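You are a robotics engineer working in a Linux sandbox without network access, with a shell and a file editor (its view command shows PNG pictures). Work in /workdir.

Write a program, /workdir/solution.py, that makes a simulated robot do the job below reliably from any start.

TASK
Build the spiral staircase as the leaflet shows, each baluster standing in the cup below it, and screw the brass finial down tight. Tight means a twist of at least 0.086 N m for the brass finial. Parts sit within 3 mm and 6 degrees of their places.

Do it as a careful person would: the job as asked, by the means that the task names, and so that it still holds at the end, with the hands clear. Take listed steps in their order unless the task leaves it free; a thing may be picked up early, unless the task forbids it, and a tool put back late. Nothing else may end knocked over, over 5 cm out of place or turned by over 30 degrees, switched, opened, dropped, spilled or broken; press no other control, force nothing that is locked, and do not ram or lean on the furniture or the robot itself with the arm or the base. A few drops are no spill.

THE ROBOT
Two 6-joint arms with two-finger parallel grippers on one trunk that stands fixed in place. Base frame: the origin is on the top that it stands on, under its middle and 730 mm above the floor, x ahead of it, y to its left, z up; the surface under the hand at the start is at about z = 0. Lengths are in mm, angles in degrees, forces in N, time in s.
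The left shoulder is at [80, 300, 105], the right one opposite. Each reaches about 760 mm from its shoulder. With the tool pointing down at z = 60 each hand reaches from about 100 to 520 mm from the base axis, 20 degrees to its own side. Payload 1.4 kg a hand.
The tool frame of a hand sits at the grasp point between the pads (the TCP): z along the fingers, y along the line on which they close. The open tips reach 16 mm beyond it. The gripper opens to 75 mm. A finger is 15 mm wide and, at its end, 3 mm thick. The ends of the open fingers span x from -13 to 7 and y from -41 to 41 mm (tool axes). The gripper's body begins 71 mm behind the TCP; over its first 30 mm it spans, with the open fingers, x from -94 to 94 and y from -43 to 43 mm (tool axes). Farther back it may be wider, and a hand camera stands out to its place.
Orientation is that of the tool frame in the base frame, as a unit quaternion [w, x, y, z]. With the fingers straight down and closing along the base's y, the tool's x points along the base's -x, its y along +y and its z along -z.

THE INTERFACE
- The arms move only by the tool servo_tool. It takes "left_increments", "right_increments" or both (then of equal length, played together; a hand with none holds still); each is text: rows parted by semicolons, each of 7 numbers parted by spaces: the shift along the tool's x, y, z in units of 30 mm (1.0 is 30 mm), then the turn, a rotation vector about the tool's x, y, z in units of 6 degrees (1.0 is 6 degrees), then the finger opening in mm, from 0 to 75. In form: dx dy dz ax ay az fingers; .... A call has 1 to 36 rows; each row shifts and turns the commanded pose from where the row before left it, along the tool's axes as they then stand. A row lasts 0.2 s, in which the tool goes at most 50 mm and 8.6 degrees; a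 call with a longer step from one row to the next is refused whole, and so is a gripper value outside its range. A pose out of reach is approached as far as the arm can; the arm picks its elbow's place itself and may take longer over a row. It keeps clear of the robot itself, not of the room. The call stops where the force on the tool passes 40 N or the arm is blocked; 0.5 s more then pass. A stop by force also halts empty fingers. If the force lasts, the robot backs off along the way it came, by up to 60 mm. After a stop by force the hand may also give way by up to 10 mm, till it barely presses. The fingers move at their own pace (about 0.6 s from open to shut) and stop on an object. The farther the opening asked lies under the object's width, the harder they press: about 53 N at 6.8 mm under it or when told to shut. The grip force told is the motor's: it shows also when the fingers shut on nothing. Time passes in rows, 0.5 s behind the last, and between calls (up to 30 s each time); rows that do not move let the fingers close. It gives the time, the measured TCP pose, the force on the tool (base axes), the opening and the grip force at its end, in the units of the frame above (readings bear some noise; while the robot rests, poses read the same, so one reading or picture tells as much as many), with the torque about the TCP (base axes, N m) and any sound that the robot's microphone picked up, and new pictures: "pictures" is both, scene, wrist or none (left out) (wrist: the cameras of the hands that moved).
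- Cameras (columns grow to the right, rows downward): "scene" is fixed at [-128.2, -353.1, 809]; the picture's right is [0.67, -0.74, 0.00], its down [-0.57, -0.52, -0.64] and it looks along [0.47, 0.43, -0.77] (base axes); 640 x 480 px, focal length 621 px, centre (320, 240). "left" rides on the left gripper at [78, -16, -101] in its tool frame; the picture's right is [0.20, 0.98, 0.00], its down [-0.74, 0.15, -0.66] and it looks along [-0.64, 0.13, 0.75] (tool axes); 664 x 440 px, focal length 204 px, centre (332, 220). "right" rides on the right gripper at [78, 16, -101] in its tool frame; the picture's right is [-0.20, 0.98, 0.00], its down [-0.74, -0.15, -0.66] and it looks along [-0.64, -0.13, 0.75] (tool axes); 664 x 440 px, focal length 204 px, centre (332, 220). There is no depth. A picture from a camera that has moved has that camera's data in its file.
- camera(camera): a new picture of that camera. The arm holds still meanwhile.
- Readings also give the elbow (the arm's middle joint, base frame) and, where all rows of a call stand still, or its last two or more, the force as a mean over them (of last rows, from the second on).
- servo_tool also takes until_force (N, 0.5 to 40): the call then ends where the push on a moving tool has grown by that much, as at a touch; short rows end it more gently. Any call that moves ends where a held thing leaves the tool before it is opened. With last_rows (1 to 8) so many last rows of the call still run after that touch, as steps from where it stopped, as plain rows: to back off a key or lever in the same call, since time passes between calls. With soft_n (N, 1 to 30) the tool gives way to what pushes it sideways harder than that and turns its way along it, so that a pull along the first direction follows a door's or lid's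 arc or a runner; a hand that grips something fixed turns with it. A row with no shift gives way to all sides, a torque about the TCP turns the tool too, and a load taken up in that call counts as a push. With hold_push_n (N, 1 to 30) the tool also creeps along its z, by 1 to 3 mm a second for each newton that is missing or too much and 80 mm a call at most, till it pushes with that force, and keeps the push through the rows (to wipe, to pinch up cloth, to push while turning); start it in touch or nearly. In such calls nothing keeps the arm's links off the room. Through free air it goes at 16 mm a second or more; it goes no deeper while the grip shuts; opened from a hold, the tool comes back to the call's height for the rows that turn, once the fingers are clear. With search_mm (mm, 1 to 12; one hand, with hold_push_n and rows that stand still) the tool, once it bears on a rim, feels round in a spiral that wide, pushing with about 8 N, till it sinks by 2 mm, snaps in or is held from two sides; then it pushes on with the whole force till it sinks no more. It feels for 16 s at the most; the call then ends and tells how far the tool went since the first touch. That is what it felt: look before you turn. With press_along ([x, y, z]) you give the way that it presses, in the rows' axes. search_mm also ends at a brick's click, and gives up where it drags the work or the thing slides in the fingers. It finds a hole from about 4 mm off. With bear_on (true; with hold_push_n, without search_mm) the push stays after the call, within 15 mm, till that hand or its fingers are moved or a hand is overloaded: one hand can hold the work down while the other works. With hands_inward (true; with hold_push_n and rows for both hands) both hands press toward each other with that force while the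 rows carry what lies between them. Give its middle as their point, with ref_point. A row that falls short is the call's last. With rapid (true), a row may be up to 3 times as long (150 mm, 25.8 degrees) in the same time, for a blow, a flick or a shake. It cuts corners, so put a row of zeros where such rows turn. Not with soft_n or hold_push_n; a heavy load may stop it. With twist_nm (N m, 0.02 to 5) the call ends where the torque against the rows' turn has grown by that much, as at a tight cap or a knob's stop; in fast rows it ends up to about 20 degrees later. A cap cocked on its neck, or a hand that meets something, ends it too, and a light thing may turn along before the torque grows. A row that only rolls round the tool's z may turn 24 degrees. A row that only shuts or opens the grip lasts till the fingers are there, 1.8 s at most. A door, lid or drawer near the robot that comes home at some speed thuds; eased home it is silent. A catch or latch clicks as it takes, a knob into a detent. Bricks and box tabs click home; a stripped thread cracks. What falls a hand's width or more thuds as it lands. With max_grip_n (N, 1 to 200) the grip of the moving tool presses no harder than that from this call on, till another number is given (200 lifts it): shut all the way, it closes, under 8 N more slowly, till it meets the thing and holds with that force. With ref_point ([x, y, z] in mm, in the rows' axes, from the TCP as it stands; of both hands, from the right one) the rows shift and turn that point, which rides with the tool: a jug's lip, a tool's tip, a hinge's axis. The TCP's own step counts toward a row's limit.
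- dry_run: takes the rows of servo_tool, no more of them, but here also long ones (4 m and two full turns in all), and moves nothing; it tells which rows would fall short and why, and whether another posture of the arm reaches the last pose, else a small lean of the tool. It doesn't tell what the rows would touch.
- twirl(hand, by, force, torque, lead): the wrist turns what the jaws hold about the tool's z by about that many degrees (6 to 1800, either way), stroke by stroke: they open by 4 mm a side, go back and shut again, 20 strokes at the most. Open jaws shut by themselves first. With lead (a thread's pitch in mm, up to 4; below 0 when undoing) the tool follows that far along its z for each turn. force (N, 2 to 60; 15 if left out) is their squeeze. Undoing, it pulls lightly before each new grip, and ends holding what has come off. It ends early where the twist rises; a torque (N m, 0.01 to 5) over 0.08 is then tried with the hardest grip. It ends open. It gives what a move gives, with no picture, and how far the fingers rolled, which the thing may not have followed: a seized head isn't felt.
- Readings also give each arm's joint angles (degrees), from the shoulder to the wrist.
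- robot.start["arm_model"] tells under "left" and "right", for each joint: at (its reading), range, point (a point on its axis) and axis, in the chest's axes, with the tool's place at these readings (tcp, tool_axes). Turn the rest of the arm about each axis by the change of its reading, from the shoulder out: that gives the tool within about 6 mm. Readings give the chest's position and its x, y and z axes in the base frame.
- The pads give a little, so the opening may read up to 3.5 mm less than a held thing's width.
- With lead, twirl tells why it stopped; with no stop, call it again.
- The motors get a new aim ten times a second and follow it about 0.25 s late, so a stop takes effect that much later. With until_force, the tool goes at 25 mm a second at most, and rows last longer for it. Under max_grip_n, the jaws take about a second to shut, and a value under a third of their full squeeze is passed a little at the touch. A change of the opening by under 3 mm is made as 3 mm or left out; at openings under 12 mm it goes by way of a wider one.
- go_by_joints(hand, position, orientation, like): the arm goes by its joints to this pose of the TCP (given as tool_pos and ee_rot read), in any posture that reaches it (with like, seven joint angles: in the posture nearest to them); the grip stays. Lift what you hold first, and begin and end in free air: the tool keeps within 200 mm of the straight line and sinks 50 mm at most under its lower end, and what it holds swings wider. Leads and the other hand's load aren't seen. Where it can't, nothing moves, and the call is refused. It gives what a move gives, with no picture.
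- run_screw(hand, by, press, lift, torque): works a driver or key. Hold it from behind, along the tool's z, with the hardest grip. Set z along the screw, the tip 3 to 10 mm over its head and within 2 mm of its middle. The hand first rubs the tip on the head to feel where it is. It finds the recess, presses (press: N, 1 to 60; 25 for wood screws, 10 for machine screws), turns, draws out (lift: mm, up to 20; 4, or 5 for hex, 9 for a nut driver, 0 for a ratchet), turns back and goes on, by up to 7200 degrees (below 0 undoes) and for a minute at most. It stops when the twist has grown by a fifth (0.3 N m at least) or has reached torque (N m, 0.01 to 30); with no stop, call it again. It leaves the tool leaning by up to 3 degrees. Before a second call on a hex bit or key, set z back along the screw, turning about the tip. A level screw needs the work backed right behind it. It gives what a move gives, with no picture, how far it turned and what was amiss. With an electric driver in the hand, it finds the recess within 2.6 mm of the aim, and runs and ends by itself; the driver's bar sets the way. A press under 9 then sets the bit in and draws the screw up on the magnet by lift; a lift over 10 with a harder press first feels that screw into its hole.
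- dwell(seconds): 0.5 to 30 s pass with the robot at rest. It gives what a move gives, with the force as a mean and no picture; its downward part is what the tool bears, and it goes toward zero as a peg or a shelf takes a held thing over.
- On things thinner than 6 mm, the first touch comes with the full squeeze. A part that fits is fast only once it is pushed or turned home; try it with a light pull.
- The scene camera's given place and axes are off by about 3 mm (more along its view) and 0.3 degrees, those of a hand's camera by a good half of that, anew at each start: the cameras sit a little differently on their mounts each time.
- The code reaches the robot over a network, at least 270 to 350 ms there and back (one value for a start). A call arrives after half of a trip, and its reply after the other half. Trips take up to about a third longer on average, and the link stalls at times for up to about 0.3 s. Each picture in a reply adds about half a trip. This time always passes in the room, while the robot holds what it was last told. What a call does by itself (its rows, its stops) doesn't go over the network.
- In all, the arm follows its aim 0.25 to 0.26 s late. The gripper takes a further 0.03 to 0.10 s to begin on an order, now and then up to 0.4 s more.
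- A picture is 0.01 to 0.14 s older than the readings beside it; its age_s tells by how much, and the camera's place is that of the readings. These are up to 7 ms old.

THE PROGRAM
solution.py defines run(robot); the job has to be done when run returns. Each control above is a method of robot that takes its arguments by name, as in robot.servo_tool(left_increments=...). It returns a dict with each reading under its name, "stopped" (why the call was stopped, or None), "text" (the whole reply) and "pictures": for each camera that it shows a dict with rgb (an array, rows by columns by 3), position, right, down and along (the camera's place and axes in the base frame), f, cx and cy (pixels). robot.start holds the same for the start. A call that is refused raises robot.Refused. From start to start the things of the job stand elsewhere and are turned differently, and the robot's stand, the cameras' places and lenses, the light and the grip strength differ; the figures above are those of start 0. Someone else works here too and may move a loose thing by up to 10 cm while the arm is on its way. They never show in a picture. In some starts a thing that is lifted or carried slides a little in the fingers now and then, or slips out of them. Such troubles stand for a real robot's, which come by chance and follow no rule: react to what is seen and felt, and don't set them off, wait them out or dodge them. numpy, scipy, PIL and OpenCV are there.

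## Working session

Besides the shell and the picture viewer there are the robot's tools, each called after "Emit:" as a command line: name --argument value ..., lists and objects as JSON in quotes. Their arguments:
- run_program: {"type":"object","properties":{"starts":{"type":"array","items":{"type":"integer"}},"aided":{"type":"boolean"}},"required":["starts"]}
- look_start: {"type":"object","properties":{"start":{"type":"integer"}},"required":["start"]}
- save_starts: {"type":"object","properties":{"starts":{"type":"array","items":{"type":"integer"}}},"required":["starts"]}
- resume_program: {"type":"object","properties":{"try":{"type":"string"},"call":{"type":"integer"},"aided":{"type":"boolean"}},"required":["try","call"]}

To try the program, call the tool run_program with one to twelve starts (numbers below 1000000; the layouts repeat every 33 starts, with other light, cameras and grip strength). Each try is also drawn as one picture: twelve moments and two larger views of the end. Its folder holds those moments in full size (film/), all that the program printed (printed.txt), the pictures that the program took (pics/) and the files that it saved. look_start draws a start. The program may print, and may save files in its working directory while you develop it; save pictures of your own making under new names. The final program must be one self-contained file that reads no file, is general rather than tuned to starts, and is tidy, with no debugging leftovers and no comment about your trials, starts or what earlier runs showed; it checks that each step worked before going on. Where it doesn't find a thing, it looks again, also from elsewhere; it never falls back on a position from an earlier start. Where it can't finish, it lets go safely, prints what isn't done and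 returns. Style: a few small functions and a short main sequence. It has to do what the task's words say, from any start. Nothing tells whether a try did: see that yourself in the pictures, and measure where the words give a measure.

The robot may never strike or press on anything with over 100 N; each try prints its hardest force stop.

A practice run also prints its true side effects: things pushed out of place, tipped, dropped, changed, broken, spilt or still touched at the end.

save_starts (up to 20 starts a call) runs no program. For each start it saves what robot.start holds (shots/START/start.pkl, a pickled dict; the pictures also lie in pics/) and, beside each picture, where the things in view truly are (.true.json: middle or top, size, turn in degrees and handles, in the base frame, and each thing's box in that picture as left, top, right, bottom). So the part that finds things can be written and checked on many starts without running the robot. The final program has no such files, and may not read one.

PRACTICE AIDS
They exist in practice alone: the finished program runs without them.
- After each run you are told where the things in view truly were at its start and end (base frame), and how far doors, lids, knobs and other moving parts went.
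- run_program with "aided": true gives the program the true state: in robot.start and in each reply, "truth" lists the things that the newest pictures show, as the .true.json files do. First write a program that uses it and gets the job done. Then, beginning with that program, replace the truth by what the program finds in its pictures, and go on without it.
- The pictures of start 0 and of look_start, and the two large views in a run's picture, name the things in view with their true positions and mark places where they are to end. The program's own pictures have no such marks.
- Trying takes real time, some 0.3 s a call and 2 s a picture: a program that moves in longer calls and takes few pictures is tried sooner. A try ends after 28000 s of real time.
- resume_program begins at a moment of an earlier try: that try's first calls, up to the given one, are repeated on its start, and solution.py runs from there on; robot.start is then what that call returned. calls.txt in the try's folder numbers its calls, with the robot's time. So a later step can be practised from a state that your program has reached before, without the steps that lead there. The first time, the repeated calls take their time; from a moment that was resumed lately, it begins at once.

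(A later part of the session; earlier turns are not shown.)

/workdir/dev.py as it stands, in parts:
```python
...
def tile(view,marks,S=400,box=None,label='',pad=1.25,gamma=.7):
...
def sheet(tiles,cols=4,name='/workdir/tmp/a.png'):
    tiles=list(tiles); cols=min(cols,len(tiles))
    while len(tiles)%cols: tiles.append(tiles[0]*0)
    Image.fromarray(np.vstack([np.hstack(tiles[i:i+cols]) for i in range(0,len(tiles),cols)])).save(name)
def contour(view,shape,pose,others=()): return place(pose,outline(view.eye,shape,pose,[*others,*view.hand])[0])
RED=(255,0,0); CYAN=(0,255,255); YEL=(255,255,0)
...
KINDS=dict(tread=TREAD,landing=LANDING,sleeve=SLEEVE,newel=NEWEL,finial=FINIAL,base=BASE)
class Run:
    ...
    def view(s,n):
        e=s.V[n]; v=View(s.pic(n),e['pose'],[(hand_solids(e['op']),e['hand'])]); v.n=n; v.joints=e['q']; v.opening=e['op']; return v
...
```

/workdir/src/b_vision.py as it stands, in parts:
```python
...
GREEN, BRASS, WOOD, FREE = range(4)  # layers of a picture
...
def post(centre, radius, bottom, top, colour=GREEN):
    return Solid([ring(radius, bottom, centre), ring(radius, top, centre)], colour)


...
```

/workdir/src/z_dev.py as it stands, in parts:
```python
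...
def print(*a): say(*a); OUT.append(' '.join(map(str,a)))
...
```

```bash
cd /workdir; ps aux | grep plan.py | grep -v grep | cut -c1-150; wc -l tmp/p1.txt tmp/p2.txt; cat tmp/p1.txt tmp/p2.txt | grep -E "FAIL|Error" | cut -c1-330; tail -3 solution.py | cut -c1-200
```

```text
  17 tmp/p1.txt
  11 tmp/p2.txt
  28 total
6 51 ne -|tr 78/35 d0 c3|tr 78/50 d0 c3|tr 78/50 d0 c3|tr 78/50 d0 c2|tr Sr(-102/5) 78/60 d0 c4|tr Sr(78/40) -102/35 d85 c66>b-80/58 d0|tr m-3 FAIL [array([633., -44.])]|la -90/35 d0 c0|sl -|fi b0/90 d0 c25
    if b: say('   STACK',tag,b[0]['centre'][:2],b[0]['yaw'],*('%s%d:%d/%d'%(t['name'].split()[-1][0],t['centre'][2],wrap(t['yaw']-b[0]['yaw']+75-30*round((t['centre'][2]-50)/17)) if 'stair' in t['name
for _n in ('find_axis','untwist'): spy(_n,False,lambda r,*a,_n=_n:stack(_n))
LIMIT=99;TROUBLES=12
```

Emit:
run_program --starts '[5,6,8,11,12,13,15,16,17,19,20,21]' --aided true

```text
start 5: the program ran to its end; ended at 2431 s after 867 calls; force stops 0; side effects: none; picture: runs/037_start5/film.png
truly, at the start (base frame, mm): tiled stair base middle [400.0, 507.0, 109.0], turned -88.0 degrees; stair tread middle [127.0, 424.0, 35.0], turned -124.0 degrees; stair tread middle [210.0, 266.0, 37.0], turned -166.0 degrees; stair tread middle [362.0, 368.0, 42.0], turned -90.0 degrees; stair tread middle [362.0, 271.0, 42.0], turned -90.0 degrees; stair tread middle [318.0, 727.0, 37.0], turned 103.0 degrees; stair tread middle [575.0, 228.0, 35.0], turned -178.0 degrees; stair tread middle [164.0, 551.0, 35.0], turned -112.0 degrees; stair landing middle [451.0, 679.0, 33.0], turned 16.0 degrees; pole sleeve middle [242.0, 520.0, 33.0], turned -90.0 degrees; newel post middle [242.0, 470.0, 39.0], turned -90.0 degrees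; brass finial middle [133.0, 670.0, 9.0], turned -153.0 degrees; potting bench middle [312.0, -275.0, 22.0], turned -90.0 degrees; door gable middle [435.0, -254.0, 74.0], turned 0.0 degrees; blue cactus planter middle [243.0, -231.0, 17.0], turned -87.0 degrees; glazed side panel middle [433.0, 106.0, 45.0], turned -90.0 degrees
truly, at the end (base frame, mm): tiled stair base middle [401.0, 507.0, 109.0], turned -88.0 degrees; stair tread middle [432.0, 505.0, 134.0], turned -16.0 degrees; stair tread middle [427.0, 490.0, 118.0], turned -45.0 degrees; stair tread middle [400.0, 476.0, 84.0], turned -105.0 degrees; stair tread middle [385.0, 481.0, 67.0], turned -134.0 degrees; stair tread middle [374.0, 493.0, 50.0], turned -164.0 degrees; stair tread middle [429.0, 520.0, 152.0], turned 14.0 degrees; stair tread middle [415.0, 480.0, 101.0], turned -75.0 degrees; stair landing middle [408.0, 543.0, 169.0], turned 44.0 degrees; pole sleeve middle [365.0, 493.0, 59.0], turned -51.0 degrees; newel post middle [342.0, 524.0, 48.0], turned -168.0 degrees; brass finial middle [133.0, 670.0, 9.0], turned -153.0 degrees; potting bench middle [312.0, -275.0, 22.0], turned -90.0 degrees; blue cactus planter middle [243.0, -231.0, 17.0], turned -87.0 degrees; door gable middle [435.0, -254.0, 74.0], turned 0.0 degrees; glazed roof panel middle [260.0, 118.0, 9.0], turned -90.0 degrees
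built 9 real 2887 troubles 12 ['Trouble: neither hand can get at the next sleeve.']

start 6: the program ran to its end; ended at 2021 s after 726 calls; force stops 0; side effects: none; picture: runs/037_start6/film.png
truly, at the start (base frame, mm): tiled stair base middle [366.0, 136.0, 109.0], turned -89.0 degrees; stair tread middle [134.0, 27.0, 35.0], turned 140.0 degrees; stair tread middle [293.0, -140.0, 40.0], turned 115.0 degrees; stair tread middle [362.0, -32.0, 42.0], turned -90.0 degrees; stair tread middle [429.0, -126.0, 40.0], turned -11.0 degrees; stair tread middle [454.0, -32.0, 42.0], turned -90.0 degrees; stair tread middle [635.0, -66.0, 35.0], turned 119.0 degrees; stair tread middle [209.0, 182.0, 37.0], turned 164.0 degrees; stair landing middle [369.0, 325.0, 36.0], turned 132.0 degrees; brass finial middle [271.0, -34.0, 14.0], turned -43.0 degrees; glazed side panel middle [433.0, -294.0, 45.0], turned -90.0 degrees; glazed side panel middle [471.0, -294.0, 45.0], turned -90.0 degrees; glazed roof panel middle [352.0, -282.0, 9.0], turned -90.0 degrees; glazed roof panel middle [260.0, -282.0, 9.0], turned -90.0 degrees; crested ridge middle [445.0, -490.0, 21.0], turned -90.0 degrees; cactus house footing middle [320.0, -490.0, 56.0], turned -90.0 degrees
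truly, at the end (base frame, mm): tiled stair base middle [366.0, 136.0, 109.0], turned -89.0 degrees; stair tread middle [350.0, 110.0, 67.0], turned -134.0 degrees; stair tread middle [392.0, 120.0, 118.0], turned -45.0 degrees; stair tread middle [365.0, 105.0, 84.0], turned -104.0 degrees; stair tread middle [397.0, 134.0, 135.0], turned -15.0 degrees; stair tread middle [340.0, 121.0, 50.0], turned -164.0 degrees; stair tread middle [635.0, -66.0, 35.0], turned 119.0 degrees; stair tread middle [380.0, 109.0, 101.0], turned -74.0 degrees; pole sleeve middle [242.0, 120.0, 33.0], turned -90.0 degrees; newel post middle [308.0, 154.0, 48.0], turned -114.0 degrees; brass finial middle [271.0, -34.0, 14.0], turned -43.0 degrees; glazed roof panel middle [260.0, -282.0, 9.0], turned -90.0 degrees; cactus house footing middle [320.0, -490.0, 56.0], turned -90.0 degrees; glazed roof panel middle [352.0, -282.0, 9.0], turned -90.0 degrees; glazed side panel middle [433.0, -294.0, 45.0], turned -90.0 degrees; glazed side panel middle [471.0, -294.0, 45.0], turned -90.0 degrees
built 7 real 2174 troubles 12 ['Trouble: neither hand can get at the next tread.']

start 8: the program ran to its end; ended at 1702 s after 550 calls; force stops 0; side effects: none; picture: runs/037_start8/film.png
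truly, at the start (base frame, mm): tiled stair base middle [390.0, 130.0, 109.0], turned -77.0 degrees; stair tread middle [134.0, 39.0, 35.0], turned -44.0 degrees; stair tread middle [270.0, -129.0, 42.0], turned -90.0 degrees; stair tread middle [362.0, -32.0, 42.0], turned -90.0 degrees; stair tread middle [388.0, -152.0, 42.0], turned -4.0 degrees; stair tread middle [448.0, -34.0, 40.0], turned -177.0 degrees; stair tread middle [600.0, -146.0, 35.0], turned 5.0 degrees; stair tread middle [129.0, 194.0, 35.0], turned 58.0 degrees; stair landing middle [369.0, 348.0, 34.0], turned 67.0 degrees; pole sleeve middle [242.0, 120.0, 33.0], turned -90.0 degrees; newel post middle [242.0, 70.0, 39.0], turned -90.0 degrees; brass finial middle [266.0, 313.0, 14.0], turned 67.0 degrees; glazed side panel middle [433.0, -294.0, 45.0], turned -90.0 degrees; glazed side panel middle [471.0, -294.0, 45.0], turned -90.0 degrees; glazed roof panel middle [352.0, -282.0, 9.0], turned -90.0 degrees; glazed roof panel middle [260.0, -282.0, 9.0], turned -90.0 degrees
truly, at the end (base frame, mm): tiled stair base middle [362.0, 117.0, 109.0], turned -76.0 degrees; stair tread middle [134.0, 39.0, 35.0], turned -44.0 degrees; stair tread middle [270.0, -129.0, 42.0], turned -90.0 degrees; stair tread middle [362.0, -32.0, 42.0], turned -90.0 degrees; stair tread middle [388.0, -152.0, 42.0], turned -4.0 degrees; stair tread middle [448.0, -34.0, 40.0], turned -177.0 degrees; stair tread middle [600.0, -146.0, 35.0], turned 5.0 degrees; stair tread middle [129.0, 194.0, 35.0], turned 58.0 degrees; pole sleeve middle [242.0, 120.0, 33.0], turned -90.0 degrees; newel post middle [239.0, -26.0, 9.0], turned -171.0 degrees; glazed roof panel middle [260.0, -282.0, 9.0], turned -90.0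 degrees; cactus house footing middle [320.0, -490.0, 56.0], turned -90.0 degrees; glazed roof panel middle [352.0, -282.0, 9.0], turned -90.0 degrees; glazed side panel middle [433.0, -294.0, 45.0], turned -90.0 degrees; glazed side panel middle [471.0, -294.0, 45.0], turned -90.0 degrees; crested ridge middle [445.0, -490.0, 21.0], turned -90.0 degrees
built 0 real 1538 troubles 8 ['Not done: part 1, a newel post, and those after it are not in place.']

start 11: the program ran to its end; ended at 1278 s after 471 calls; force stops 0; side effects: none; picture: runs/037_start11/film.png
truly, at the start (base frame, mm): tiled stair base middle [398.0, 123.0, 109.0], turned -69.0 degrees; stair tread middle [168.0, 41.0, 35.0], turned -21.0 degrees; stair tread middle [270.0, -129.0, 42.0], turned -90.0 degrees; stair tread middle [362.0, -32.0, 42.0], turned -90.0 degrees; stair tread middle [362.0, -129.0, 42.0], turned -90.0 degrees; stair tread middle [614.0, -154.0, 35.0], turned -126.0 degrees; stair tread middle [454.0, -129.0, 42.0], turned -90.0 degrees; stair tread middle [143.0, 173.0, 35.0], turned 131.0 degrees; stair landing middle [437.0, 294.0, 33.0], turned 130.0 degrees; pole sleeve middle [242.0, 120.0, 33.0], turned -90.0 degrees; newel post middle [242.0, 70.0, 39.0], turned -90.0 degrees; brass finial middle [309.0, 257.0, 14.0], turned 95.0 degrees; glazed side panel middle [433.0, -294.0, 45.0], turned -90.0 degrees; glazed side panel middle [471.0, -294.0, 45.0], turned -90.0 degrees; glazed roof panel middle [352.0, -282.0, 9.0], turned -90.0 degrees; glazed roof panel middle [260.0, -282.0, 9.0], turned -90.0 degrees
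truly, at the end (base frame, mm): tiled stair base middle [400.0, 127.0, 109.0], turned -71.0 degrees; stair tread middle [430.0, 120.0, 118.0], turned -26.0 degrees; stair tread middle [380.0, 105.0, 50.0], turned -146.0 degrees; stair tread middle [394.0, 97.0, 67.0], turned -115.0 degrees; stair tread middle [409.0, 98.0, 84.0], turned -85.0 degrees; stair tread middle [614.0, -154.0, 35.0], turned -126.0 degrees; stair tread middle [423.0, 106.0, 101.0], turned -55.0 degrees; stair tread middle [143.0, 173.0, 35.0], turned 131.0 degrees; stair landing middle [437.0, 294.0, 33.0], turned 130.0 degrees; pole sleeve middle [242.0, 120.0, 33.0], turned -90.0 degrees; newel post middle [339.0, 126.0, 48.0], turned -108.0 degrees; brass finial middle [309.0, 257.0, 14.0], turned 95.0 degrees; glazed roof panel middle [260.0, -282.0, 9.0], turned -90.0 degrees; cactus house footing middle [320.0, -490.0, 56.0], turned -90.0 degrees; glazed roof panel middle [352.0, -282.0, 9.0], turned -90.0 degrees; cactus set middle [-152.0, 110.0, 9.0], turned -8.0 degrees
built 6 real 1553 troubles 12 ['Trouble: the left arm finds no free way.']

start 12: the program ran to its end; ended at 3276 s after 1126 calls; force stops 0; side effects: none; picture: runs/037_start12/film.png
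truly, at the start (base frame, mm): tiled stair base middle [407.0, 122.0, 109.0], turned -175.0 degrees; stair tread middle [147.0, 116.0, 35.0], turned 60.0 degrees; stair tread middle [270.0, -129.0, 42.0], turned -90.0 degrees; stair tread middle [166.0, -141.0, 35.0], turned -74.0 degrees; stair tread middle [586.0, -109.0, 35.0], turned 20.0 degrees; stair tread middle [454.0, -32.0, 42.0], turned -90.0 degrees; stair tread middle [454.0, -129.0, 42.0], turned -90.0 degrees; stair tread middle [212.0, 265.0, 35.0], turned -118.0 degrees; stair landing middle [447.0, 280.0, 33.0], turned -82.0 degrees; pole sleeve middle [242.0, 120.0, 33.0], turned -90.0 degrees; newel post middle [242.0, 70.0, 39.0], turned -90.0 degrees; brass finial middle [138.0, -29.0, 9.0], turned -141.0 degrees; glazed side panel middle [433.0, -294.0, 45.0], turned -90.0 degrees; glazed side panel middle [471.0, -294.0, 45.0], turned -90.0 degrees; glazed roof panel middle [352.0, -282.0, 9.0], turned -90.0 degrees; glazed roof panel middle [260.0, -282.0, 9.0], turned -90.0 degrees
truly, at the end (base frame, mm): tiled stair base middle [407.0, 123.0, 109.0], turned -174.0 degrees; stair tread middle [383.0, 106.0, 101.0], turned -157.0 degrees; stair tread middle [380.0, 136.0, 67.0], turned 141.0 degrees; stair tread middle [395.0, 96.0, 118.0], turned -126.0 degrees; stair tread middle [425.0, 99.0, 152.0], turned -65.0 degrees; stair tread middle [390.0, 148.0, 51.0], turned 111.0 degrees; stair tread middle [377.0, 121.0, 84.0], turned 172.0 degrees; stair tread middle [411.0, 93.0, 135.0], turned -96.0 degrees; stair landing middle [443.0, 123.0, 169.0], turned -35.0 degrees; pole sleeve middle [408.0, 123.0, 178.0], turned -99.0 degrees; newel post middle [420.0, 183.0, 48.0],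 turned 162.0 degrees; brass finial middle [407.0, 123.0, 223.0], turned 86.0 degrees; glazed roof panel middle [260.0, -282.0, 9.0], turned -90.0 degrees; glazed roof panel middle [352.0, -282.0, 9.0], turned -90.0 degrees; glazed side panel middle [433.0, -294.0, 45.0], turned -90.0 degrees; cactus house footing middle [320.0, -490.0, 56.0], turned -90.0 degrees
built 11 real 4222 troubles 2 ['The staircase is built and the finial is tight.']

start 13: the program ran to its end; ended at 3272 s after 1151 calls; force stops 0; side effects: none; picture: runs/037_start13/film.png
truly, at the start (base frame, mm): tiled stair base middle [379.0, 104.0, 109.0], turned -93.0 degrees; stair tread middle [255.0, -114.0, 41.0], turned -7.0 degrees; stair tread middle [167.0, -17.0, 35.0], turned -118.0 degrees; stair tread middle [362.0, -32.0, 42.0], turned -90.0 degrees; stair tread middle [362.0, -129.0, 42.0], turned -90.0 degrees; stair tread middle [454.0, -32.0, 42.0], turned -90.0 degrees; stair tread middle [450.0, -135.0, 40.0], turned 166.0 degrees; stair tread middle [200.0, 296.0, 37.0], turned -176.0 degrees; stair landing middle [438.0, 272.0, 35.0], turned 44.0 degrees; pole sleeve middle [242.0, 120.0, 33.0], turned -90.0 degrees; newel post middle [242.0, 70.0, 39.0], turned -90.0 degrees; brass finial middle [136.0, 111.0, 9.0], turned 104.0 degrees; glazed side panel middle [433.0, -294.0, 45.0], turned -90.0 degrees; glazed side panel middle [471.0, -294.0, 45.0], turned -90.0 degrees; glazed roof panel middle [352.0, -282.0, 9.0], turned -90.0 degrees; glazed roof panel middle [260.0, -282.0, 9.0], turned -90.0 degrees
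truly, at the end (base frame, mm): tiled stair base middle [379.0, 106.0, 109.0], turned -92.0 degrees; stair tread middle [378.0, 76.0, 84.0], turned -105.0 degrees; stair tread middle [405.0, 90.0, 118.0], turned -44.0 degrees; stair tread middle [363.0, 81.0, 68.0], turned -136.0 degrees; stair tread middle [409.0, 105.0, 135.0], turned -15.0 degrees; stair tread middle [352.0, 93.0, 51.0], turned -166.0 degrees; stair tread middle [393.0, 80.0, 101.0], turned -74.0 degrees; stair tread middle [406.0, 120.0, 152.0], turned 16.0 degrees; stair landing middle [385.0, 142.0, 169.0], turned 46.0 degrees; pole sleeve middle [379.0, 106.0, 178.0], turned -123.0 degrees; newel post middle [322.0, 127.0, 48.0], turned -126.0 degrees; brass finial middle [379.0, 106.0, 223.0], turned 119.0 degrees; glazed roof panel middle [260.0, -282.0, 9.0], turned -90.0 degrees; glazed roof panel middle [352.0, -282.0, 9.0], turned -90.0 degrees; glazed side panel middle [433.0, -294.0, 45.0], turned -90.0 degrees; glazed side panel middle [471.0, -294.0, 45.0], turned -90.0 degrees
built 11 real 4221 troubles 2 ['The staircase is built and the finial is tight.']

start 15: the program ran to its end; ended at 3091 s after 1071 calls; force stops 0; side effects: none; picture: runs/037_start15/film.png
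truly, at the start (base frame, mm): tiled stair base middle [412.0, 124.0, 109.0], turned -93.0 degrees; stair tread middle [268.0, -13.0, 39.0], turned 23.0 degrees; stair tread middle [270.0, -129.0, 42.0], turned -90.0 degrees; stair tread middle [163.0, -20.0, 35.0], turned -98.0 degrees; stair tread middle [362.0, -129.0, 42.0], turned -90.0 degrees; stair tread middle [454.0, -32.0, 42.0], turned -90.0 degrees; stair tread middle [454.0, -129.0, 42.0], turned -90.0 degrees; stair tread middle [155.0, 194.0, 35.0], turned -113.0 degrees; stair landing middle [415.0, 336.0, 36.0], turned -69.0 degrees; pole sleeve middle [242.0, 120.0, 33.0], turned -90.0 degrees; newel post middle [242.0, 70.0, 39.0], turned -90.0 degrees; brass finial middle [291.0, 225.0, 12.0], turned -93.0 degrees; glazed side panel middle [433.0, -294.0, 45.0], turned -90.0 degrees; glazed side panel middle [471.0, -294.0, 45.0], turned -90.0 degrees; glazed roof panel middle [352.0, -282.0, 9.0], turned -90.0 degrees; glazed roof panel middle [260.0, -282.0, 9.0], turned -90.0 degrees
truly, at the end (base frame, mm): tiled stair base middle [412.0, 124.0, 109.0], turned -93.0 degrees; stair tread middle [442.0, 123.0, 135.0], turned -15.0 degrees; stair tread middle [439.0, 138.0, 152.0], turned 15.0 degrees; stair tread middle [437.0, 108.0, 118.0], turned -45.0 degrees; stair landing middle [418.0, 160.0, 169.0], turned 45.0 degrees; pole sleeve middle [412.0, 124.0, 178.0], turned -160.0 degrees; newel post middle [355.0, 146.0, 48.0], turned -129.0 degrees; brass finial middle [412.0, 124.0, 223.0], turned 125.0 degrees; glazed roof panel middle [260.0, -282.0, 9.0], turned -90.0 degrees; cactus house footing middle [320.0, -490.0, 56.0], turned -90.0 degrees; glazed roof panel middle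 [352.0, -282.0, 9.0], turned -90.0 degrees; glazed side panel middle [433.0, -294.0, 45.0], turned -90.0 degrees; glazed side panel middle [471.0, -294.0, 45.0], turned -90.0 degrees; crested ridge middle [445.0, -490.0, 21.0], turned -90.0 degrees; blue cactus planter middle [243.0, -631.0, 17.0], turned -87.0 degrees; potting bench middle [312.0, -675.0, 22.0], turned -90.0 degrees
built 11 real 4158 troubles 1 ['The staircase is built and the finial is tight.']

start 16: the program ran to its end; ended at 2905 s after 1045 calls; force stops 0; side effects: none; picture: runs/037_start16/film.png
truly, at the start (base frame, mm): tiled stair base middle [393.0, 116.0, 109.0], turned -82.0 degrees; stair tread middle [270.0, -32.0, 42.0], turned -90.0 degrees; stair tread middle [209.0, -138.0, 37.0], turned -5.0 degrees; stair tread middle [362.0, -32.0, 42.0], turned -90.0 degrees; stair tread middle [473.0, -153.0, 42.0], turned 28.0 degrees; stair tread middle [106.0, 112.0, 35.0], turned 130.0 degrees; stair tread middle [444.0, -36.0, 40.0], turned 98.0 degrees; stair tread middle [229.0, 328.0, 36.0], turned -125.0 degrees; stair landing middle [369.0, 293.0, 37.0], turned -105.0 degrees; pole sleeve middle [242.0, 120.0, 33.0], turned -90.0 degrees; newel post middle [242.0, 70.0, 39.0], turned -90.0 degrees; brass finial middle [195.0, 218.0, 9.0], turned 48.0 degrees; glazed side panel middle [433.0, -294.0, 45.0], turned -90.0 degrees; glazed side panel middle [471.0, -294.0, 45.0], turned -90.0 degrees; glazed roof panel middle [352.0, -282.0, 9.0], turned -90.0 degrees; glazed roof panel middle [260.0, -282.0, 9.0], turned -90.0 degrees
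truly, at the end (base frame, mm): tiled stair base middle [391.0, 122.0, 109.0], turned -80.0 degrees; stair tread middle [367.0, 103.0, 51.0], turned -155.0 degrees; stair tread middle [419.0, 112.0, 118.0], turned -31.0 degrees; stair tread middle [380.0, 94.0, 68.0], turned -124.0 degrees; stair tread middle [410.0, 99.0, 101.0], turned -62.0 degrees; stair tread middle [395.0, 92.0, 84.0], turned -93.0 degrees; stair tread middle [420.0, 127.0, 135.0], turned -2.0 degrees; stair tread middle [413.0, 141.0, 152.0], turned 28.0 degrees; stair landing middle [388.0, 158.0, 169.0], turned 59.0 degrees; pole sleeve middle [390.0, 122.0, 178.0], turned -136.0 degrees; newel post middle [330.0, 130.0, 48.0], turned -123.0 degrees; brass finial middle [391.0, 122.0, 223.0], turned 158.0 degrees; glazed roof panel middle [260.0, -282.0, 9.0], turned -90.0 degrees; glazed roof panel middle [352.0, -282.0, 9.0], turned -90.0 degrees; glazed side panel middle [433.0, -294.0, 45.0], turned -90.0 degrees; cactus house footing middle [320.0, -490.0, 56.0], turned -90.0 degrees
built 11 real 3987 troubles 10 ['The staircase is built and the finial is tight.']

start 17: the program ran to its end; ended at 2797 s after 998 calls; force stops 0; side effects: none; picture: runs/037_start17/film.png
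truly, at the start (base frame, mm): tiled stair base middle [366.0, 165.0, 109.0], turned -89.0 degrees; stair tread middle [204.0, 18.0, 37.0], turned -171.0 degrees; stair tread middle [270.0, -79.0, 42.0], turned -90.0 degrees; stair tread middle [362.0, 18.0, 42.0], turned -90.0 degrees; stair tread middle [362.0, -79.0, 42.0], turned -90.0 degrees; stair tread middle [454.0, 18.0, 42.0], turned -90.0 degrees; stair tread middle [454.0, -79.0, 42.0], turned -90.0 degrees; stair landing middle [437.0, 410.0, 33.0], turned -47.0 degrees; pole sleeve middle [242.0, 170.0, 33.0], turned -90.0 degrees; newel post middle [242.0, 120.0, 39.0], turned -90.0 degrees; brass finial middle [149.0, 190.0, 9.0], turned 113.0 degrees; glazed side panel middle [433.0, -244.0, 45.0], turned -90.0 degrees; glazed side panel middle [471.0, -244.0, 45.0], turned -90.0 degrees; glazed roof panel middle [352.0, -232.0, 9.0], turned -90.0 degrees; crested ridge middle [445.0, -440.0, 21.0], turned -90.0 degrees; glazed roof panel middle [260.0, -232.0, 9.0], turned -90.0 degrees
truly, at the end (base frame, mm): tiled stair base middle [366.0, 169.0, 109.0], turned -86.0 degrees; stair tread middle [352.0, 143.0, 68.0], turned -130.0 degrees; stair tread middle [341.0, 154.0, 51.0], turned -161.0 degrees; stair tread middle [393.0, 156.0, 118.0], turned -39.0 degrees; stair tread middle [368.0, 139.0, 84.0], turned -100.0 degrees; stair tread middle [396.0, 171.0, 135.0], turned -9.0 degrees; stair tread middle [383.0, 144.0, 101.0], turned -69.0 degrees; stair tread middle [391.0, 186.0, 152.0], turned 21.0 degrees; stair landing middle [368.0, 205.0, 169.0], turned 52.0 degrees; pole sleeve middle [366.0, 169.0, 178.0], turned -108.0 degrees; newel post middle [307.0, 184.0, 48.0], turned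 -122.0 degrees; brass finial middle [366.0, 169.0, 223.0], turned 123.0 degrees; cactus house footing middle [320.0, -440.0, 56.0], turned -90.0 degrees; glazed roof panel middle [260.0, -232.0, 9.0], turned -90.0 degrees; glazed roof panel middle [352.0, -232.0, 9.0], turned -90.0 degrees; glazed side panel middle [433.0, -244.0, 45.0], turned -90.0 degrees
built 11 real 3807 troubles 3 ['The staircase is built and the finial is tight.']

start 19: the program ran to its end; ended at 2878 s after 1003 calls; force stops 0; side effects: none; picture: runs/037_start19/film.png
truly, at the start (base frame, mm): tiled stair base middle [408.0, 125.0, 109.0], turned -81.0 degrees; stair tread middle [146.0, 104.0, 35.0], turned -74.0 degrees; stair tread middle [260.0, -135.0, 40.0], turned 98.0 degrees; stair tread middle [348.0, -20.0, 40.0], turned -21.0 degrees; stair tread middle [362.0, -129.0, 42.0], turned -90.0 degrees; stair tread middle [454.0, -32.0, 42.0], turned -90.0 degrees; stair tread middle [483.0, -140.0, 39.0], turned 72.0 degrees; stair tread middle [253.0, 353.0, 35.0], turned -177.0 degrees; stair landing middle [428.0, 283.0, 35.0], turned 176.0 degrees; pole sleeve middle [242.0, 120.0, 33.0], turned -90.0 degrees; newel post middle [242.0, 70.0, 39.0], turned -90.0 degrees; brass finial middle [237.0, 27.0, 10.0], turned 110.0 degrees; glazed side panel middle [433.0, -294.0, 45.0], turned -90.0 degrees; glazed side panel middle [471.0, -294.0, 45.0], turned -90.0 degrees; glazed roof panel middle [352.0, -282.0, 9.0], turned -90.0 degrees; glazed roof panel middle [260.0, -282.0, 9.0], turned -90.0 degrees
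truly, at the end (base frame, mm): tiled stair base middle [406.0, 126.0, 109.0], turned -80.0 degrees; stair tread middle [425.0, 103.0, 101.0], turned -63.0 degrees; stair tread middle [411.0, 96.0, 84.0], turned -94.0 degrees; stair tread middle [430.0, 145.0, 152.0], turned 27.0 degrees; stair tread middle [395.0, 98.0, 68.0], turned -124.0 degrees; stair tread middle [382.0, 107.0, 51.0], turned -155.0 degrees; stair tread middle [436.0, 131.0, 135.0], turned -3.0 degrees; stair tread middle [434.0, 115.0, 118.0], turned -33.0 degrees; stair landing middle [405.0, 162.0, 169.0], turned 57.0 degrees; pole sleeve middle [406.0, 126.0, 178.0], turned -107.0 degrees; newel post middle [346.0, 134.0, 48.0], turned -116.0 degrees; brass finial middle [406.0, 126.0, 223.0], turned 124.0 degrees; glazed roof panel middle [260.0, -282.0, 9.0], turned -90.0 degrees; cactus house footing middle [320.0, -490.0, 56.0], turned -90.0 degrees; glazed roof panel middle [352.0, -282.0, 9.0], turned -90.0 degrees; glazed side panel middle [433.0, -294.0, 45.0], turned -90.0 degrees
built 11 real 3788 troubles 1 ['The staircase is built and the finial is tight.']

start 20: the program ran to its end; ended at 2894 s after 999 calls; force stops 0; side effects: none; picture: runs/037_start20/film.png
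truly, at the start (base frame, mm): tiled stair base middle [389.0, 128.0, 109.0], turned -93.0 degrees; stair tread middle [214.0, 21.0, 37.0], turned 5.0 degrees; stair tread middle [262.0, -101.0, 41.0], turned -7.0 degrees; stair tread middle [109.0, 181.0, 35.0], turned 42.0 degrees; stair tread middle [364.0, -146.0, 40.0], turned -88.0 degrees; stair tread middle [454.0, -32.0, 42.0], turned -90.0 degrees; stair tread middle [484.0, -141.0, 39.0], turned 50.0 degrees; stair tread middle [278.0, 338.0, 37.0], turned -114.0 degrees; stair landing middle [448.0, 294.0, 34.0], turned -48.0 degrees; pole sleeve middle [242.0, 120.0, 33.0], turned -90.0 degrees; newel post middle [242.0, 70.0, 39.0], turned -90.0 degrees; brass finial middle [165.0, 260.0, 9.0], turned 5.0 degrees; glazed side panel middle [433.0, -294.0, 45.0], turned -90.0 degrees; glazed side panel middle [471.0, -294.0, 45.0], turned -90.0 degrees; glazed roof panel middle [352.0, -282.0, 9.0], turned -90.0 degrees; glazed roof panel middle [260.0, -282.0, 9.0], turned -90.0 degrees
truly, at the end (base frame, mm): tiled stair base middle [390.0, 128.0, 109.0], turned -93.0 degrees; stair tread middle [403.0, 101.0, 101.0], turned -76.0 degrees; stair tread middle [415.0, 112.0, 118.0], turned -45.0 degrees; stair tread middle [417.0, 142.0, 152.0], turned 16.0 degrees; stair tread middle [388.0, 98.0, 84.0], turned -107.0 degrees; stair tread middle [373.0, 103.0, 67.0], turned -137.0 degrees; stair tread middle [420.0, 127.0, 135.0], turned -15.0 degrees; stair tread middle [363.0, 115.0, 51.0], turned -168.0 degrees; stair landing middle [395.0, 164.0, 169.0], turned 46.0 degrees; pole sleeve middle [390.0, 128.0, 178.0], turned -152.0 degrees; newel post middle [333.0, 150.0, 48.0], turned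 -3.0 degrees; brass finial middle [390.0, 128.0, 223.0], turned 166.0 degrees; glazed roof panel middle [260.0, -282.0, 9.0], turned -90.0 degrees; cactus house footing middle [320.0, -490.0, 56.0], turned -90.0 degrees; glazed roof panel middle [352.0, -282.0, 9.0], turned -90.0 degrees; glazed side panel middle [433.0, -294.0, 45.0], turned -90.0 degrees
built 11 real 3783 troubles 2 ['The staircase is built and the finial is tight.']

start 21: the program ran to its end; ended at 3614 s after 1304 calls; force stops 0; side effects: none; picture: runs/037_start21/film.png
truly, at the start (base frame, mm): tiled stair base middle [393.0, 122.0, 109.0], turned -103.0 degrees; stair tread middle [270.0, -32.0, 42.0], turned -90.0 degrees; stair tread middle [287.0, -140.0, 42.0], turned -179.0 degrees; stair tread middle [597.0, -146.0, 35.0], turned 158.0 degrees; stair tread middle [134.0, -123.0, 35.0], turned 97.0 degrees; stair tread middle [149.0, 70.0, 35.0], turned 165.0 degrees; stair tread middle [399.0, -136.0, 42.0], turned 156.0 degrees; stair landing middle [416.0, 283.0, 36.0], turned -83.0 degrees; pole sleeve middle [242.0, 120.0, 33.0], turned -90.0 degrees; newel post middle [242.0, 70.0, 39.0], turned -90.0 degrees; brass finial middle [168.0, 189.0, 9.0], turned 124.0 degrees; glazed side panel middle [433.0, -294.0, 45.0], turned -90.0 degrees; glazed side panel middle [471.0, -294.0, 45.0], turned -90.0 degrees; glazed roof panel middle [352.0, -282.0, 9.0], turned -90.0 degrees; glazed roof panel middle [260.0, -282.0, 9.0], turned -90.0 degrees; staircase leaflet middle [617.0, 230.0, 133.0], turned -86.0 degrees
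truly, at the end (base frame, mm): tiled stair base middle [370.0, 101.0, 112.0], turned -133.0 degrees; stair tread middle [340.0, 107.0, 54.0], turned 153.0 degrees; stair tread middle [363.0, 71.0, 104.0], turned -115.0 degrees; stair tread middle [401.0, 95.0, 154.0], turned -25.0 degrees; stair tread middle [393.0, 80.0, 138.0], turned -55.0 degrees; stair tread middle [340.0, 91.0, 71.0], turned -177.0 degrees; stair tread middle [379.0, 72.0, 121.0], turned -85.0 degrees; stair tread middle [349.0, 78.0, 88.0], turned -146.0 degrees; stair landing middle [399.0, 127.0, 170.0], turned 5.0 degrees; pole sleeve middle [371.0, 103.0, 182.0], turned -114.0 degrees; newel post middle [340.0, 154.0, 50.0], turned -172.0 degrees; brass finial middle [372.0, 104.0, 232.0], turned -179.0 degrees; glazed roof panel middle [260.0, -282.0, 9.0], turned -90.0 degrees; cactus house footing middle [320.0, -490.0, 56.0], turned -90.0 degrees; glazed roof panel middle [352.0, -282.0, 9.0], turned -90.0 degrees; glazed side panel middle [433.0, -294.0, 45.0], turned -90.0 degrees
built 10 real 3771 troubles 12 ['Trouble: a finial is nowhere to be seen.']
```

```bash
cd /workdir
for s in 5 6 8 11 12 13 15 16 17 19 20 21; do echo "== $s: $(grep Trouble runs/037_start$s/log.txt | sed -e 's/Trouble: //' -e 's/  */ /g' | awk '{$2="";print}' | tr '\n' ';' | cut -c1-700)"; done
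```

```text
== 5: 632  the sleeve sticks on the pole.;652  the sleeve sticks on the pole.;673  the sleeve sticks on the pole.;693  the sleeve sticks on the pole.;718  neither hand can get at the next sleeve.;738  neither hand can get at the next sleeve.;759  neither hand can get at the next sleeve.;780  neither hand can get at the next sleeve.;800  neither hand can get at the next sleeve.;820  neither hand can get at the next sleeve.;844  the sleeve is not where it was.;865  neither hand can get at the next sleeve.;
== 6: 505  the left arm was stopped: out of reach.;510  the left arm was stopped: out of reach.;515  the left arm was stopped: out of reach.;520  the left arm was stopped: out of reach.;525  the left arm was stopped: out of reach.;530  the left arm was stopped: out of reach.;624  neither hand can get at the next tread.;644  neither hand can get at the next tread.;664  neither hand can get at the next tread.;684  neither hand can get at the next tread.;704  neither hand can get at the next tread.;724  neither hand can get at the next tread.;
== 8: 168  the newel post is not where it should be.;187  the newel post has turned in the fingers.;260  the newel post is not where it should be.;279  the newel post is not where it should be.;289  the left arm was stopped: out of reach.;296  the newel post is not where it was.;333  the newel post lies askew in the fingers.;361  the newel post lies askew in the fingers.;
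== 11: 447  the left arm was stopped: out of reach.;449  the left arm finds no free way.;451  the left arm finds no free way.;453  the left arm finds no free way.;455  the left arm finds no free way.;457  the left arm finds no free way.;459  the left arm finds no free way.;461  the left arm finds no free way.;463  the left arm finds no free way.;465  the left arm finds no free way.;467  the left arm finds no free way.;469  the left arm finds no free way.;
== 12: 619  neither hand can get at the next tread.;639  neither hand can get at the next tread.;
== 13: 294  the tread lies askew in the fingers.;868  the left arm was stopped: out of reach.;
== 15: 803  the finial does not go on.;
== 16: 295  the left arm cannot reach a pose.;298  the left arm cannot reach a pose.;301  the left arm cannot reach a pose.;304  the left arm cannot reach a pose.;360  the tread is not where it was.;397  the tread has turned in the fingers.;411  the left arm finds no free way.;414  the left arm finds no free way.;417  the left arm finds no free way.;420  the left arm finds no free way.;
== 17: 553  the tread lies askew in the fingers.;777  the left arm was stopped: stopped in row 8 (left hand): the arm was blocked (forearm on something outside); the commanded pose is now the measured one.;782  the left arm was stopped: stopped in row 6 (left hand): the arm was blocked; the commanded pose is now the measured one.;
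== 19: 638  something is in the way of the left hand.;
== 20: 601  the tread lies askew in the fingers.;737  the finial is not where it was.;
== 21: 512  something is in the way of the right hand.;756  the finial lies the other way round.;765  the finial lies the other way round.;851  the finial has slipped from the left hand.;886  the finial has slipped from the left hand.;911  something is in the way of the left hand.;920  something is in the way of the left hand.;925  the left arm was stopped: stopped in row 10 (left hand): the held thing left the tool; the commanded pose is now the measured one.;1022  a finial is nowhere to be seen.;1117  a finial is nowhere to be seen.;1209  a finial is nowhere to be seen.;1302  a finial is nowhere to be seen.;
```

```bash
cd /workdir; cat tmp/lb.sh; grep -n "STEP 10" runs/037_start5/log.txt | head -1; awk '/STEP 10/{f=1} f' runs/037_start5/log.txt | grep -v steady | head -50 | cut -c1-220
```

```text
#!/bin/sh
# lb.sh RUN fromcall tocall [width] [exclude]
awk -v a=$2 -v b=$3 '$1+0>=a && $1+0<=b && $1 ~ /^[0-9]+$/' runs/$1/log.txt | grep -v -E "${5:-steady  right|STEP}" | sed 's/ T\[[^]]*109\].*$//; s/  */ /g; s/\[ /[/g; s/ \]/]/g; s/^ *\([0-9]*\) [0-9]*/\1/; s/ base \[.*//; s/\.[0-9]\([] ]\)/\1/g; s/\.\([] ]\)/\1/g' | cut -c1-${4:-140}
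211: 570  1596 STEP 10 sleeve cpu 94 mem 177
 570  1596 STEP 10 sleeve cpu 94 mem 177
 570  1596 take  left sleeve@[247. 521.   4.] 0/50 False
 574  1606    refit True sleeve [251.7 521.3  29. ] y23 T[242 520  33] y-90 t0 lag[-0.8 -0.6 -0.7] Ls0.91
 576  1612    refit True sleeve [247.7 518.8  33.8] y22 T[242 520  33] y-90 t0 lag[-0.7 -1.2 -2. ] Ls0.82
 578  1616    refit True sleeve [247.1 519.1  33.5] y21 T[242 520  33] y-90 t0 lag[-0.8 -0.1 -0.9] Ls0.84
 583  1631    took hand[-0.5 -0.1 -0.6][-0.1  1.2  0. ] w11.3 Ls0.73 Ls0.59 Ls0.55 Ls0.27
 583  1631 STEP 10 sleeve cpu 95 mem 177
 583  1631 set_aside  left
 583  1631 put_down  left [272.4 388.    5.8]
 591  1660    refit True sleeve [252.4 394.2  17.2] y152 T[247 396  11] y47 t90 lag[-0.  -0.1  0.3] Ls0.81
 591  1660 STEP 10 sleeve cpu 96 mem 177
 591  1660 take  left sleeve@[269. 376.   5.] 0/50 False
 595  1668    refit True sleeve [253.4 391.1  17. ] y150 T[247 396  11] y47 t90 lag[0.1 1.  0.1] Ls0.88
 597  1673    refit True sleeve [254.3 390.3  16.8] y150 T[247 396  11] y47 t90 lag[-0.6 -0.4 -1.1] Ls0.76
 599  1678    refit True sleeve [253.2 392.4  16.7] y149 T[247 396  11] y47 t90 lag[-1.2 -0.9 -0.8] Ls0.61
 605  1698    took hand[ 2.5  0.7 -0.8][ 2.3 -1.2 -0. ] w11.5 Ls1.00
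 605  1698 STEP 10 sleeve cpu 97 mem 177
 605  1698 thread   -65.0
 610  1716    sight [ 1.3  0.8 79.2] a-64.8 hand[ 2.4  1.1 -1. ][ 3.3 -1.8  0. ] w11.5 lag[-0.3  0.7 -0.6] Ls1.00 Lr0.96 base [405.9 504.5] T[400 507 109] y-88 t0
 613  1723    sight [ 0.6  0.1 73.8] a-65.1 hand[ 2.2  1.2 -1.3][ 3.4 -1.1  0.1] w11.5 lag[0.  0.  0.8] Ls0.88 Lr0.91 base [405.9 504.5] T[400 507 109] y-88 t0
 615  1731    sight [-1.5  3.1 59.9] a-65.2 hand[ 2.1  1.1 -1.7][ 3.  -0.9  0.1] w11.5 lag[-2.8 -1.8  3.6] Ls0.88 Lr0.97 base [405.9 504.5] T[400 507 109] y-88 t0
 615  1731 lower  [405.9 504.5 150. ] ..
 632  1783 Trouble: the sleeve sticks on the pole.
 634  1786 STEP 10 sleeve cpu 97 mem 177
 635  1786    sight [-0.2 -0.  46.9] a-64.9 hand[ 8.   2.5 -3.5][ 4.1 -1.1  0.3] w11.5 lag[-3.2 -1.1  1.6] Ls0.89 Ll0.92 base [407.8 503.2] T[400 507 109] y-88 t0
 635  1786 lower  [407.8 503.2 150. ] ..
 652  1838 Trouble: the sleeve sticks on the pole.
 654  1841 STEP 10 sleeve cpu 98 mem 177
 655  1841    sight [-0.2  0.  42.3] a-64.6 hand[ 9.7  2.7 -3.8][ 3.7 -1.2  0.3] w11.5 lag[-1.6 -0.8  2.5] Ls0.84 Ll0.90 base [408.3 502.4] T[400 507 109] y-88 t0
 655  1841 lower  [408.3 502.4 150. ] ..
 673  1896 Trouble: the sleeve sticks on the pole.
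 675  1899 STEP 10 sleeve cpu 98 mem 177
 676  1899    sight [-0.2 -0.  45.2] a-59.5 hand[ 8.7  2.8 -1.9][ 4.4 -1.4  0.4] w11.5 lag[0.2 0.3 2.6] Ls0.92 Ll0.91 base [407.7 503. ] T[400 507 109] y-88 t0
 676  1899 lower  [407.7 503.  150. ] ..
 693  1951 Trouble: the sleeve sticks on the pole.
 695  1954   !! servo_tool None {'heard': 'thud'}
 697  1958    refit False sleeve [404.  503.7 221.3] y18 T[365 493  59] y-50 t1 lag[ 0.7  0.6 -1. ] Ls0.21
 698  1960 STEP 10 sleeve cpu 99 mem 177
 698  1960 search  sleeve [404.  503.7 221.8]
 718  2014    found; missing []
 718  2014    found; missing []
 718  2014 Trouble: neither hand can get at the next sleeve.
 720  2020 STEP 10 sleeve cpu 104 mem 177
 720  2020 search  sleeve [370.4 499.3  43.7]
 738  2072    found; missing []
 738  2072    found; missing []
 738  2072 Trouble: neither hand can get at the next sleeve.
 740  2078 STEP 10 sleeve cpu 108 mem 177
 740  2078 search  sleeve [379.8 501.7  39.6]
 759  2130    found; missing []
```

```bash
cd /workdir; export OMP_NUM_THREADS=1; cat dev.py | cut -c1-260 | head -70
```

```text
import sys,glob,pickle,json,time
from PIL import Image
for _f in sorted(glob.glob('/workdir/src/[a-y]_*.py')): exec(compile(open(_f).read(),_f,'exec'))
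np.set_printoptions(precision=2,suppress=True,linewidth=180)
def truth(s): 
    return json.load(open(f'/workdir/shots/{s}/pics/000_scene.true.json'))['things']
def tile(view,marks,S=400,box=None,label='',pad=1.25,gamma=.7):
    "marks: list of (world points or pixels, colour)"
    U=[(view.project(m) if m.shape[-1]==3 else m,c) for m,c in marks]
    if box is None:
        u=U[0][0]; lo,hi=np.clip(u.min(0),0,None),np.minimum(u.max(0),view.rgb.shape[1::-1]); w=max((hi-lo).max(),10)*pad+6; o=(lo+hi)/2-w/2
    else: o=np.array(box[:2],float); w=box[2]
    z=S/w
    im=cv2.warpAffine(np.float32(view.rgb),np.array([[z,0,-o[0]*z],[0,z,-o[1]*z]]),(S,S),flags=cv2.INTER_CUBIC)/255.
    im=np.ascontiguousarray((np.clip(im/max(np.percentile(im,99),.1),0,1)**gamma*255).astype('uint8'))
    for u,c in U:
        if c is not None:
            for p in np.clip((u-o)*z,-99,9999): cv2.circle(im,(int(round(p[0])),int(round(p[1]))),1,c,-1)
    if view.focal<300: im=np.ascontiguousarray(im[::-1,::-1])
    cv2.putText(im,str(label),(4,14),0,.5,(0,0,255),1); return im
def sheet(tiles,cols=4,name='/workdir/tmp/a.png'):
    tiles=list(tiles); cols=min(cols,len(tiles))
    while len(tiles)%cols: tiles.append(tiles[0]*0)
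    Image.fromarray(np.vstack([np.hstack(tiles[i:i+cols]) for i in range(0,len(tiles),cols)])).save(name)
def contour(view,shape,pose,others=()): return place(pose,outline(view.eye,shape,pose,[*others,*view.hand])[0])
RED=(255,0,0); CYAN=(0,255,255); YEL=(255,255,0)
def logs(run):
    L=pickle.load(open(glob.glob('/workdir/runs/%s*'%run)[0]+'/log.pkl','rb'))
    for e in L:
        if 'pic' in e: e['view']=View(e['pic'],e['pose'],[(hand_solids(e['op']),e['hand'])] if 'hand' in e else ())
    return L
def ortho(view,x0=-100,x1=750,y0=-400,y1=850,res=1.,z=0):
    X,Y=np.meshgrid(np.arange(x1,x0,-res),np.arange(y1,y0,-res),indexing='ij'); P=np.dstack([X,Y,0*X+z]); u=view.project(P)
    im=sample(view.rgb,u); im[((P-view.eye)@view.pose[:3,2]<10)]=0; im=np.ascontiguousarray(im.astype('uint8'))
    for x in range(int(np.ceil(x0/100))*100,x1,100): cv2.line(im,(0,int((x1-x)/res)),(9999,int((x1-x)/res)),(0,255,255),1); cv2.putText(im,str(x),(2,int((x1-x)/res)-2),0,.4,(255,0,0),1)
    for y in range(int(np.ceil(y0/100))*100,y1,100): cv2.line(im,(int((y1-y)/res),0),(int((y1-y)/res),9999),(0,255,255),1); cv2.putText(im,str(y),(int((y1-y)/res)+2,12),0,.4,(255,0,0),1)
    return im
def views(s):
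    E,tb=pickle.load(open('/workdir/tmp/views_%d.pkl'%s,'rb'))
    for e in E: e['view']=View(e['pic'],e['pose'],[(hand_solids(round(e['op'])),e['hand'])] if 'hand' in e else ())
    return E,tb
KINDS=dict(tread=TREAD,landing=LANDING,sleeve=SLEEVE,newel=NEWEL,finial=FINIAL,base=BASE)
class Run:
    "a run of the dev build: its log and pictures"
    def __init__(s,name):
        s.dir=glob.glob('/workdir/runs/%s'%name)[0]; s.L=pickle.load(open(s.dir+'/log.pkl','rb')); s.V={e['n']:e for e in s.L if e['tag']=='view'}; s.T=[e for e in s.L if e['tag']=='trace']; s.files=dict(zip(list(s.V)[::-1],sorted((f[:-4] for f in glob.glob(s.
    def pic(s,n):
        f=s.files[n]; assert f.endswith(n[1]); p=json.load(open(f+'.json')); p['rgb']=np.array(Image.open(f+'.png').convert('RGB')); return p
    def view(s,n):
        e=s.V[n]; v=View(s.pic(n),e['pose'],[(hand_solids(e['op']),e['hand'])]); v.n=n; v.joints=e['q']; v.opening=e['op']; return v
    def room(s,n=None):
        e=[e for e in s.L if e['tag']=='state' and (n is None or e['n']>=n)][0]; S=pickle.loads(e['blob']); part=lambda p:p and Part(KINDS[p[0]],p[1],p[2]); room=Room.__new__(Room); room.dice=np.random.default_rng(0); room.margin=3; room.failures=Counter(); ro
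        for d in S['arms']:
            a=Arm.__new__(Arm); a.threaded=False; a.mishaps=0; a.__dict__.update(d); a.load=part(d['load']); a.grasp=d.get('grasp',a.load and a.load.pose); a.hold=a.load and (Grip(*d['hold']) if isinstance(d['hold'],tuple) else a.load.kind.grips[d['hold']]); a
        room.left,room.right=room.arms=tuple(arms); room.loose=[part(p) for p in S['loose']]; room.built=[part(p) for p in S['built']]; room.walls=S['walls']; room.mast=S['mast']; room.n=e['n']; return room
    def views(s,room,lo=0,hi=None):
        out=[]
        for n in s.V:
            if lo<=n[0]<=(room.n if hi is None else hi): v=s.view(n); v.arm=room.arms[n[1]=='right']; out.append(v.arm.place_view(v))
        return out
    def show(s,calls,S=320,cols=4,pad=1.5):
        out=[]
        for n in [n for n in s.V if n[0] in calls]:
            v=s.view(n); T=[e for e in s.T if e['n']==n][-3:]; M=[]
            for e in T:
                v.pose=e['vpose']; so=[post((0,0,0),2.7,-e['len'],0,BRASS)] if e['kind']=='rod' else KINDS[e['kind']].solids
                M+=[(contour(v,so,e['fit']),RED),(contour(v,so,e['prior'])[::3],CYAN)]
            out.append(tile(v,[(np.vstack([m for m,_ in M]),None),*M],S,label='%d%s %s'%(n[0],n[1][0],' '.join('%.2f'%e['share'] for e in T)),pad=pad) if M else tile(v,[],S,box=(0,-112,664),label=n))
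        sheet(out,cols)
```

```bash
cd /workdir; export OMP_NUM_THREADS=1; cat > tmp/s20.py <<'EOF'
exec(open('dev.py').read())
def show1(r,calls,S=320,cols=4,pad=1.6,which=0):
    out=[]
    for n in [n for n in r.V if n[0] in calls]:
        v=r.view(n); T=[e for e in r.T if e['n']==n]; M=[]
        ks=list(dict.fromkeys(e['kind'] for e in T)); T=[[e for e in T if e['kind']==k][which] for k in ks]
        for e in T:
            v.pose=e['vpose']; so=[post((0,0,0),2.7,-e['len'],0,BRASS)] if e['kind']=='rod' else KINDS[e['kind']].solids
            M+=[(contour(v,so,e['fit'])[::2],RED),(contour(v,so,e['prior'])[::4],CYAN)]
        out.append(tile(v,[(np.vstack([m for m,_ in M]),None),*M],S,label='%d%s %s'%(n[0],n[1][0],' '.join('%.2f'%e['share'] for e in T)),pad=pad) if M else tile(v,[],S,box=(0,-112,664),label=n))
    return out
if __name__=='__main__' and len(sys.argv)>2:
    r=Run(sys.argv[1]); sheet(show1(r,list(map(int,sys.argv[2:]))))
EOF
python - <<'EOF'
exec(open('tmp/s20.py').read())
r=Run('037_start5')
print([round(e['share'],2) for e in r.T if e['n'][0]==583])
for e in r.T:
    if e['n'][0]==583: d=inv(e['prior'])@e['fit']; 
sheet(show1(r,[574,578,583,591,605,613,615,635]))
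EOF
```

```text
[np.float64(0.6), np.float64(0.74), np.float64(0.68), np.float64(0.7), np.float64(0.29), np.float64(0.61), np.float64(0.63), np.float64(0.76), np.float64(0.74), np.float64(0.73), np.float64(0.59), np.float64(0.55), np.float64(0.27)]
```

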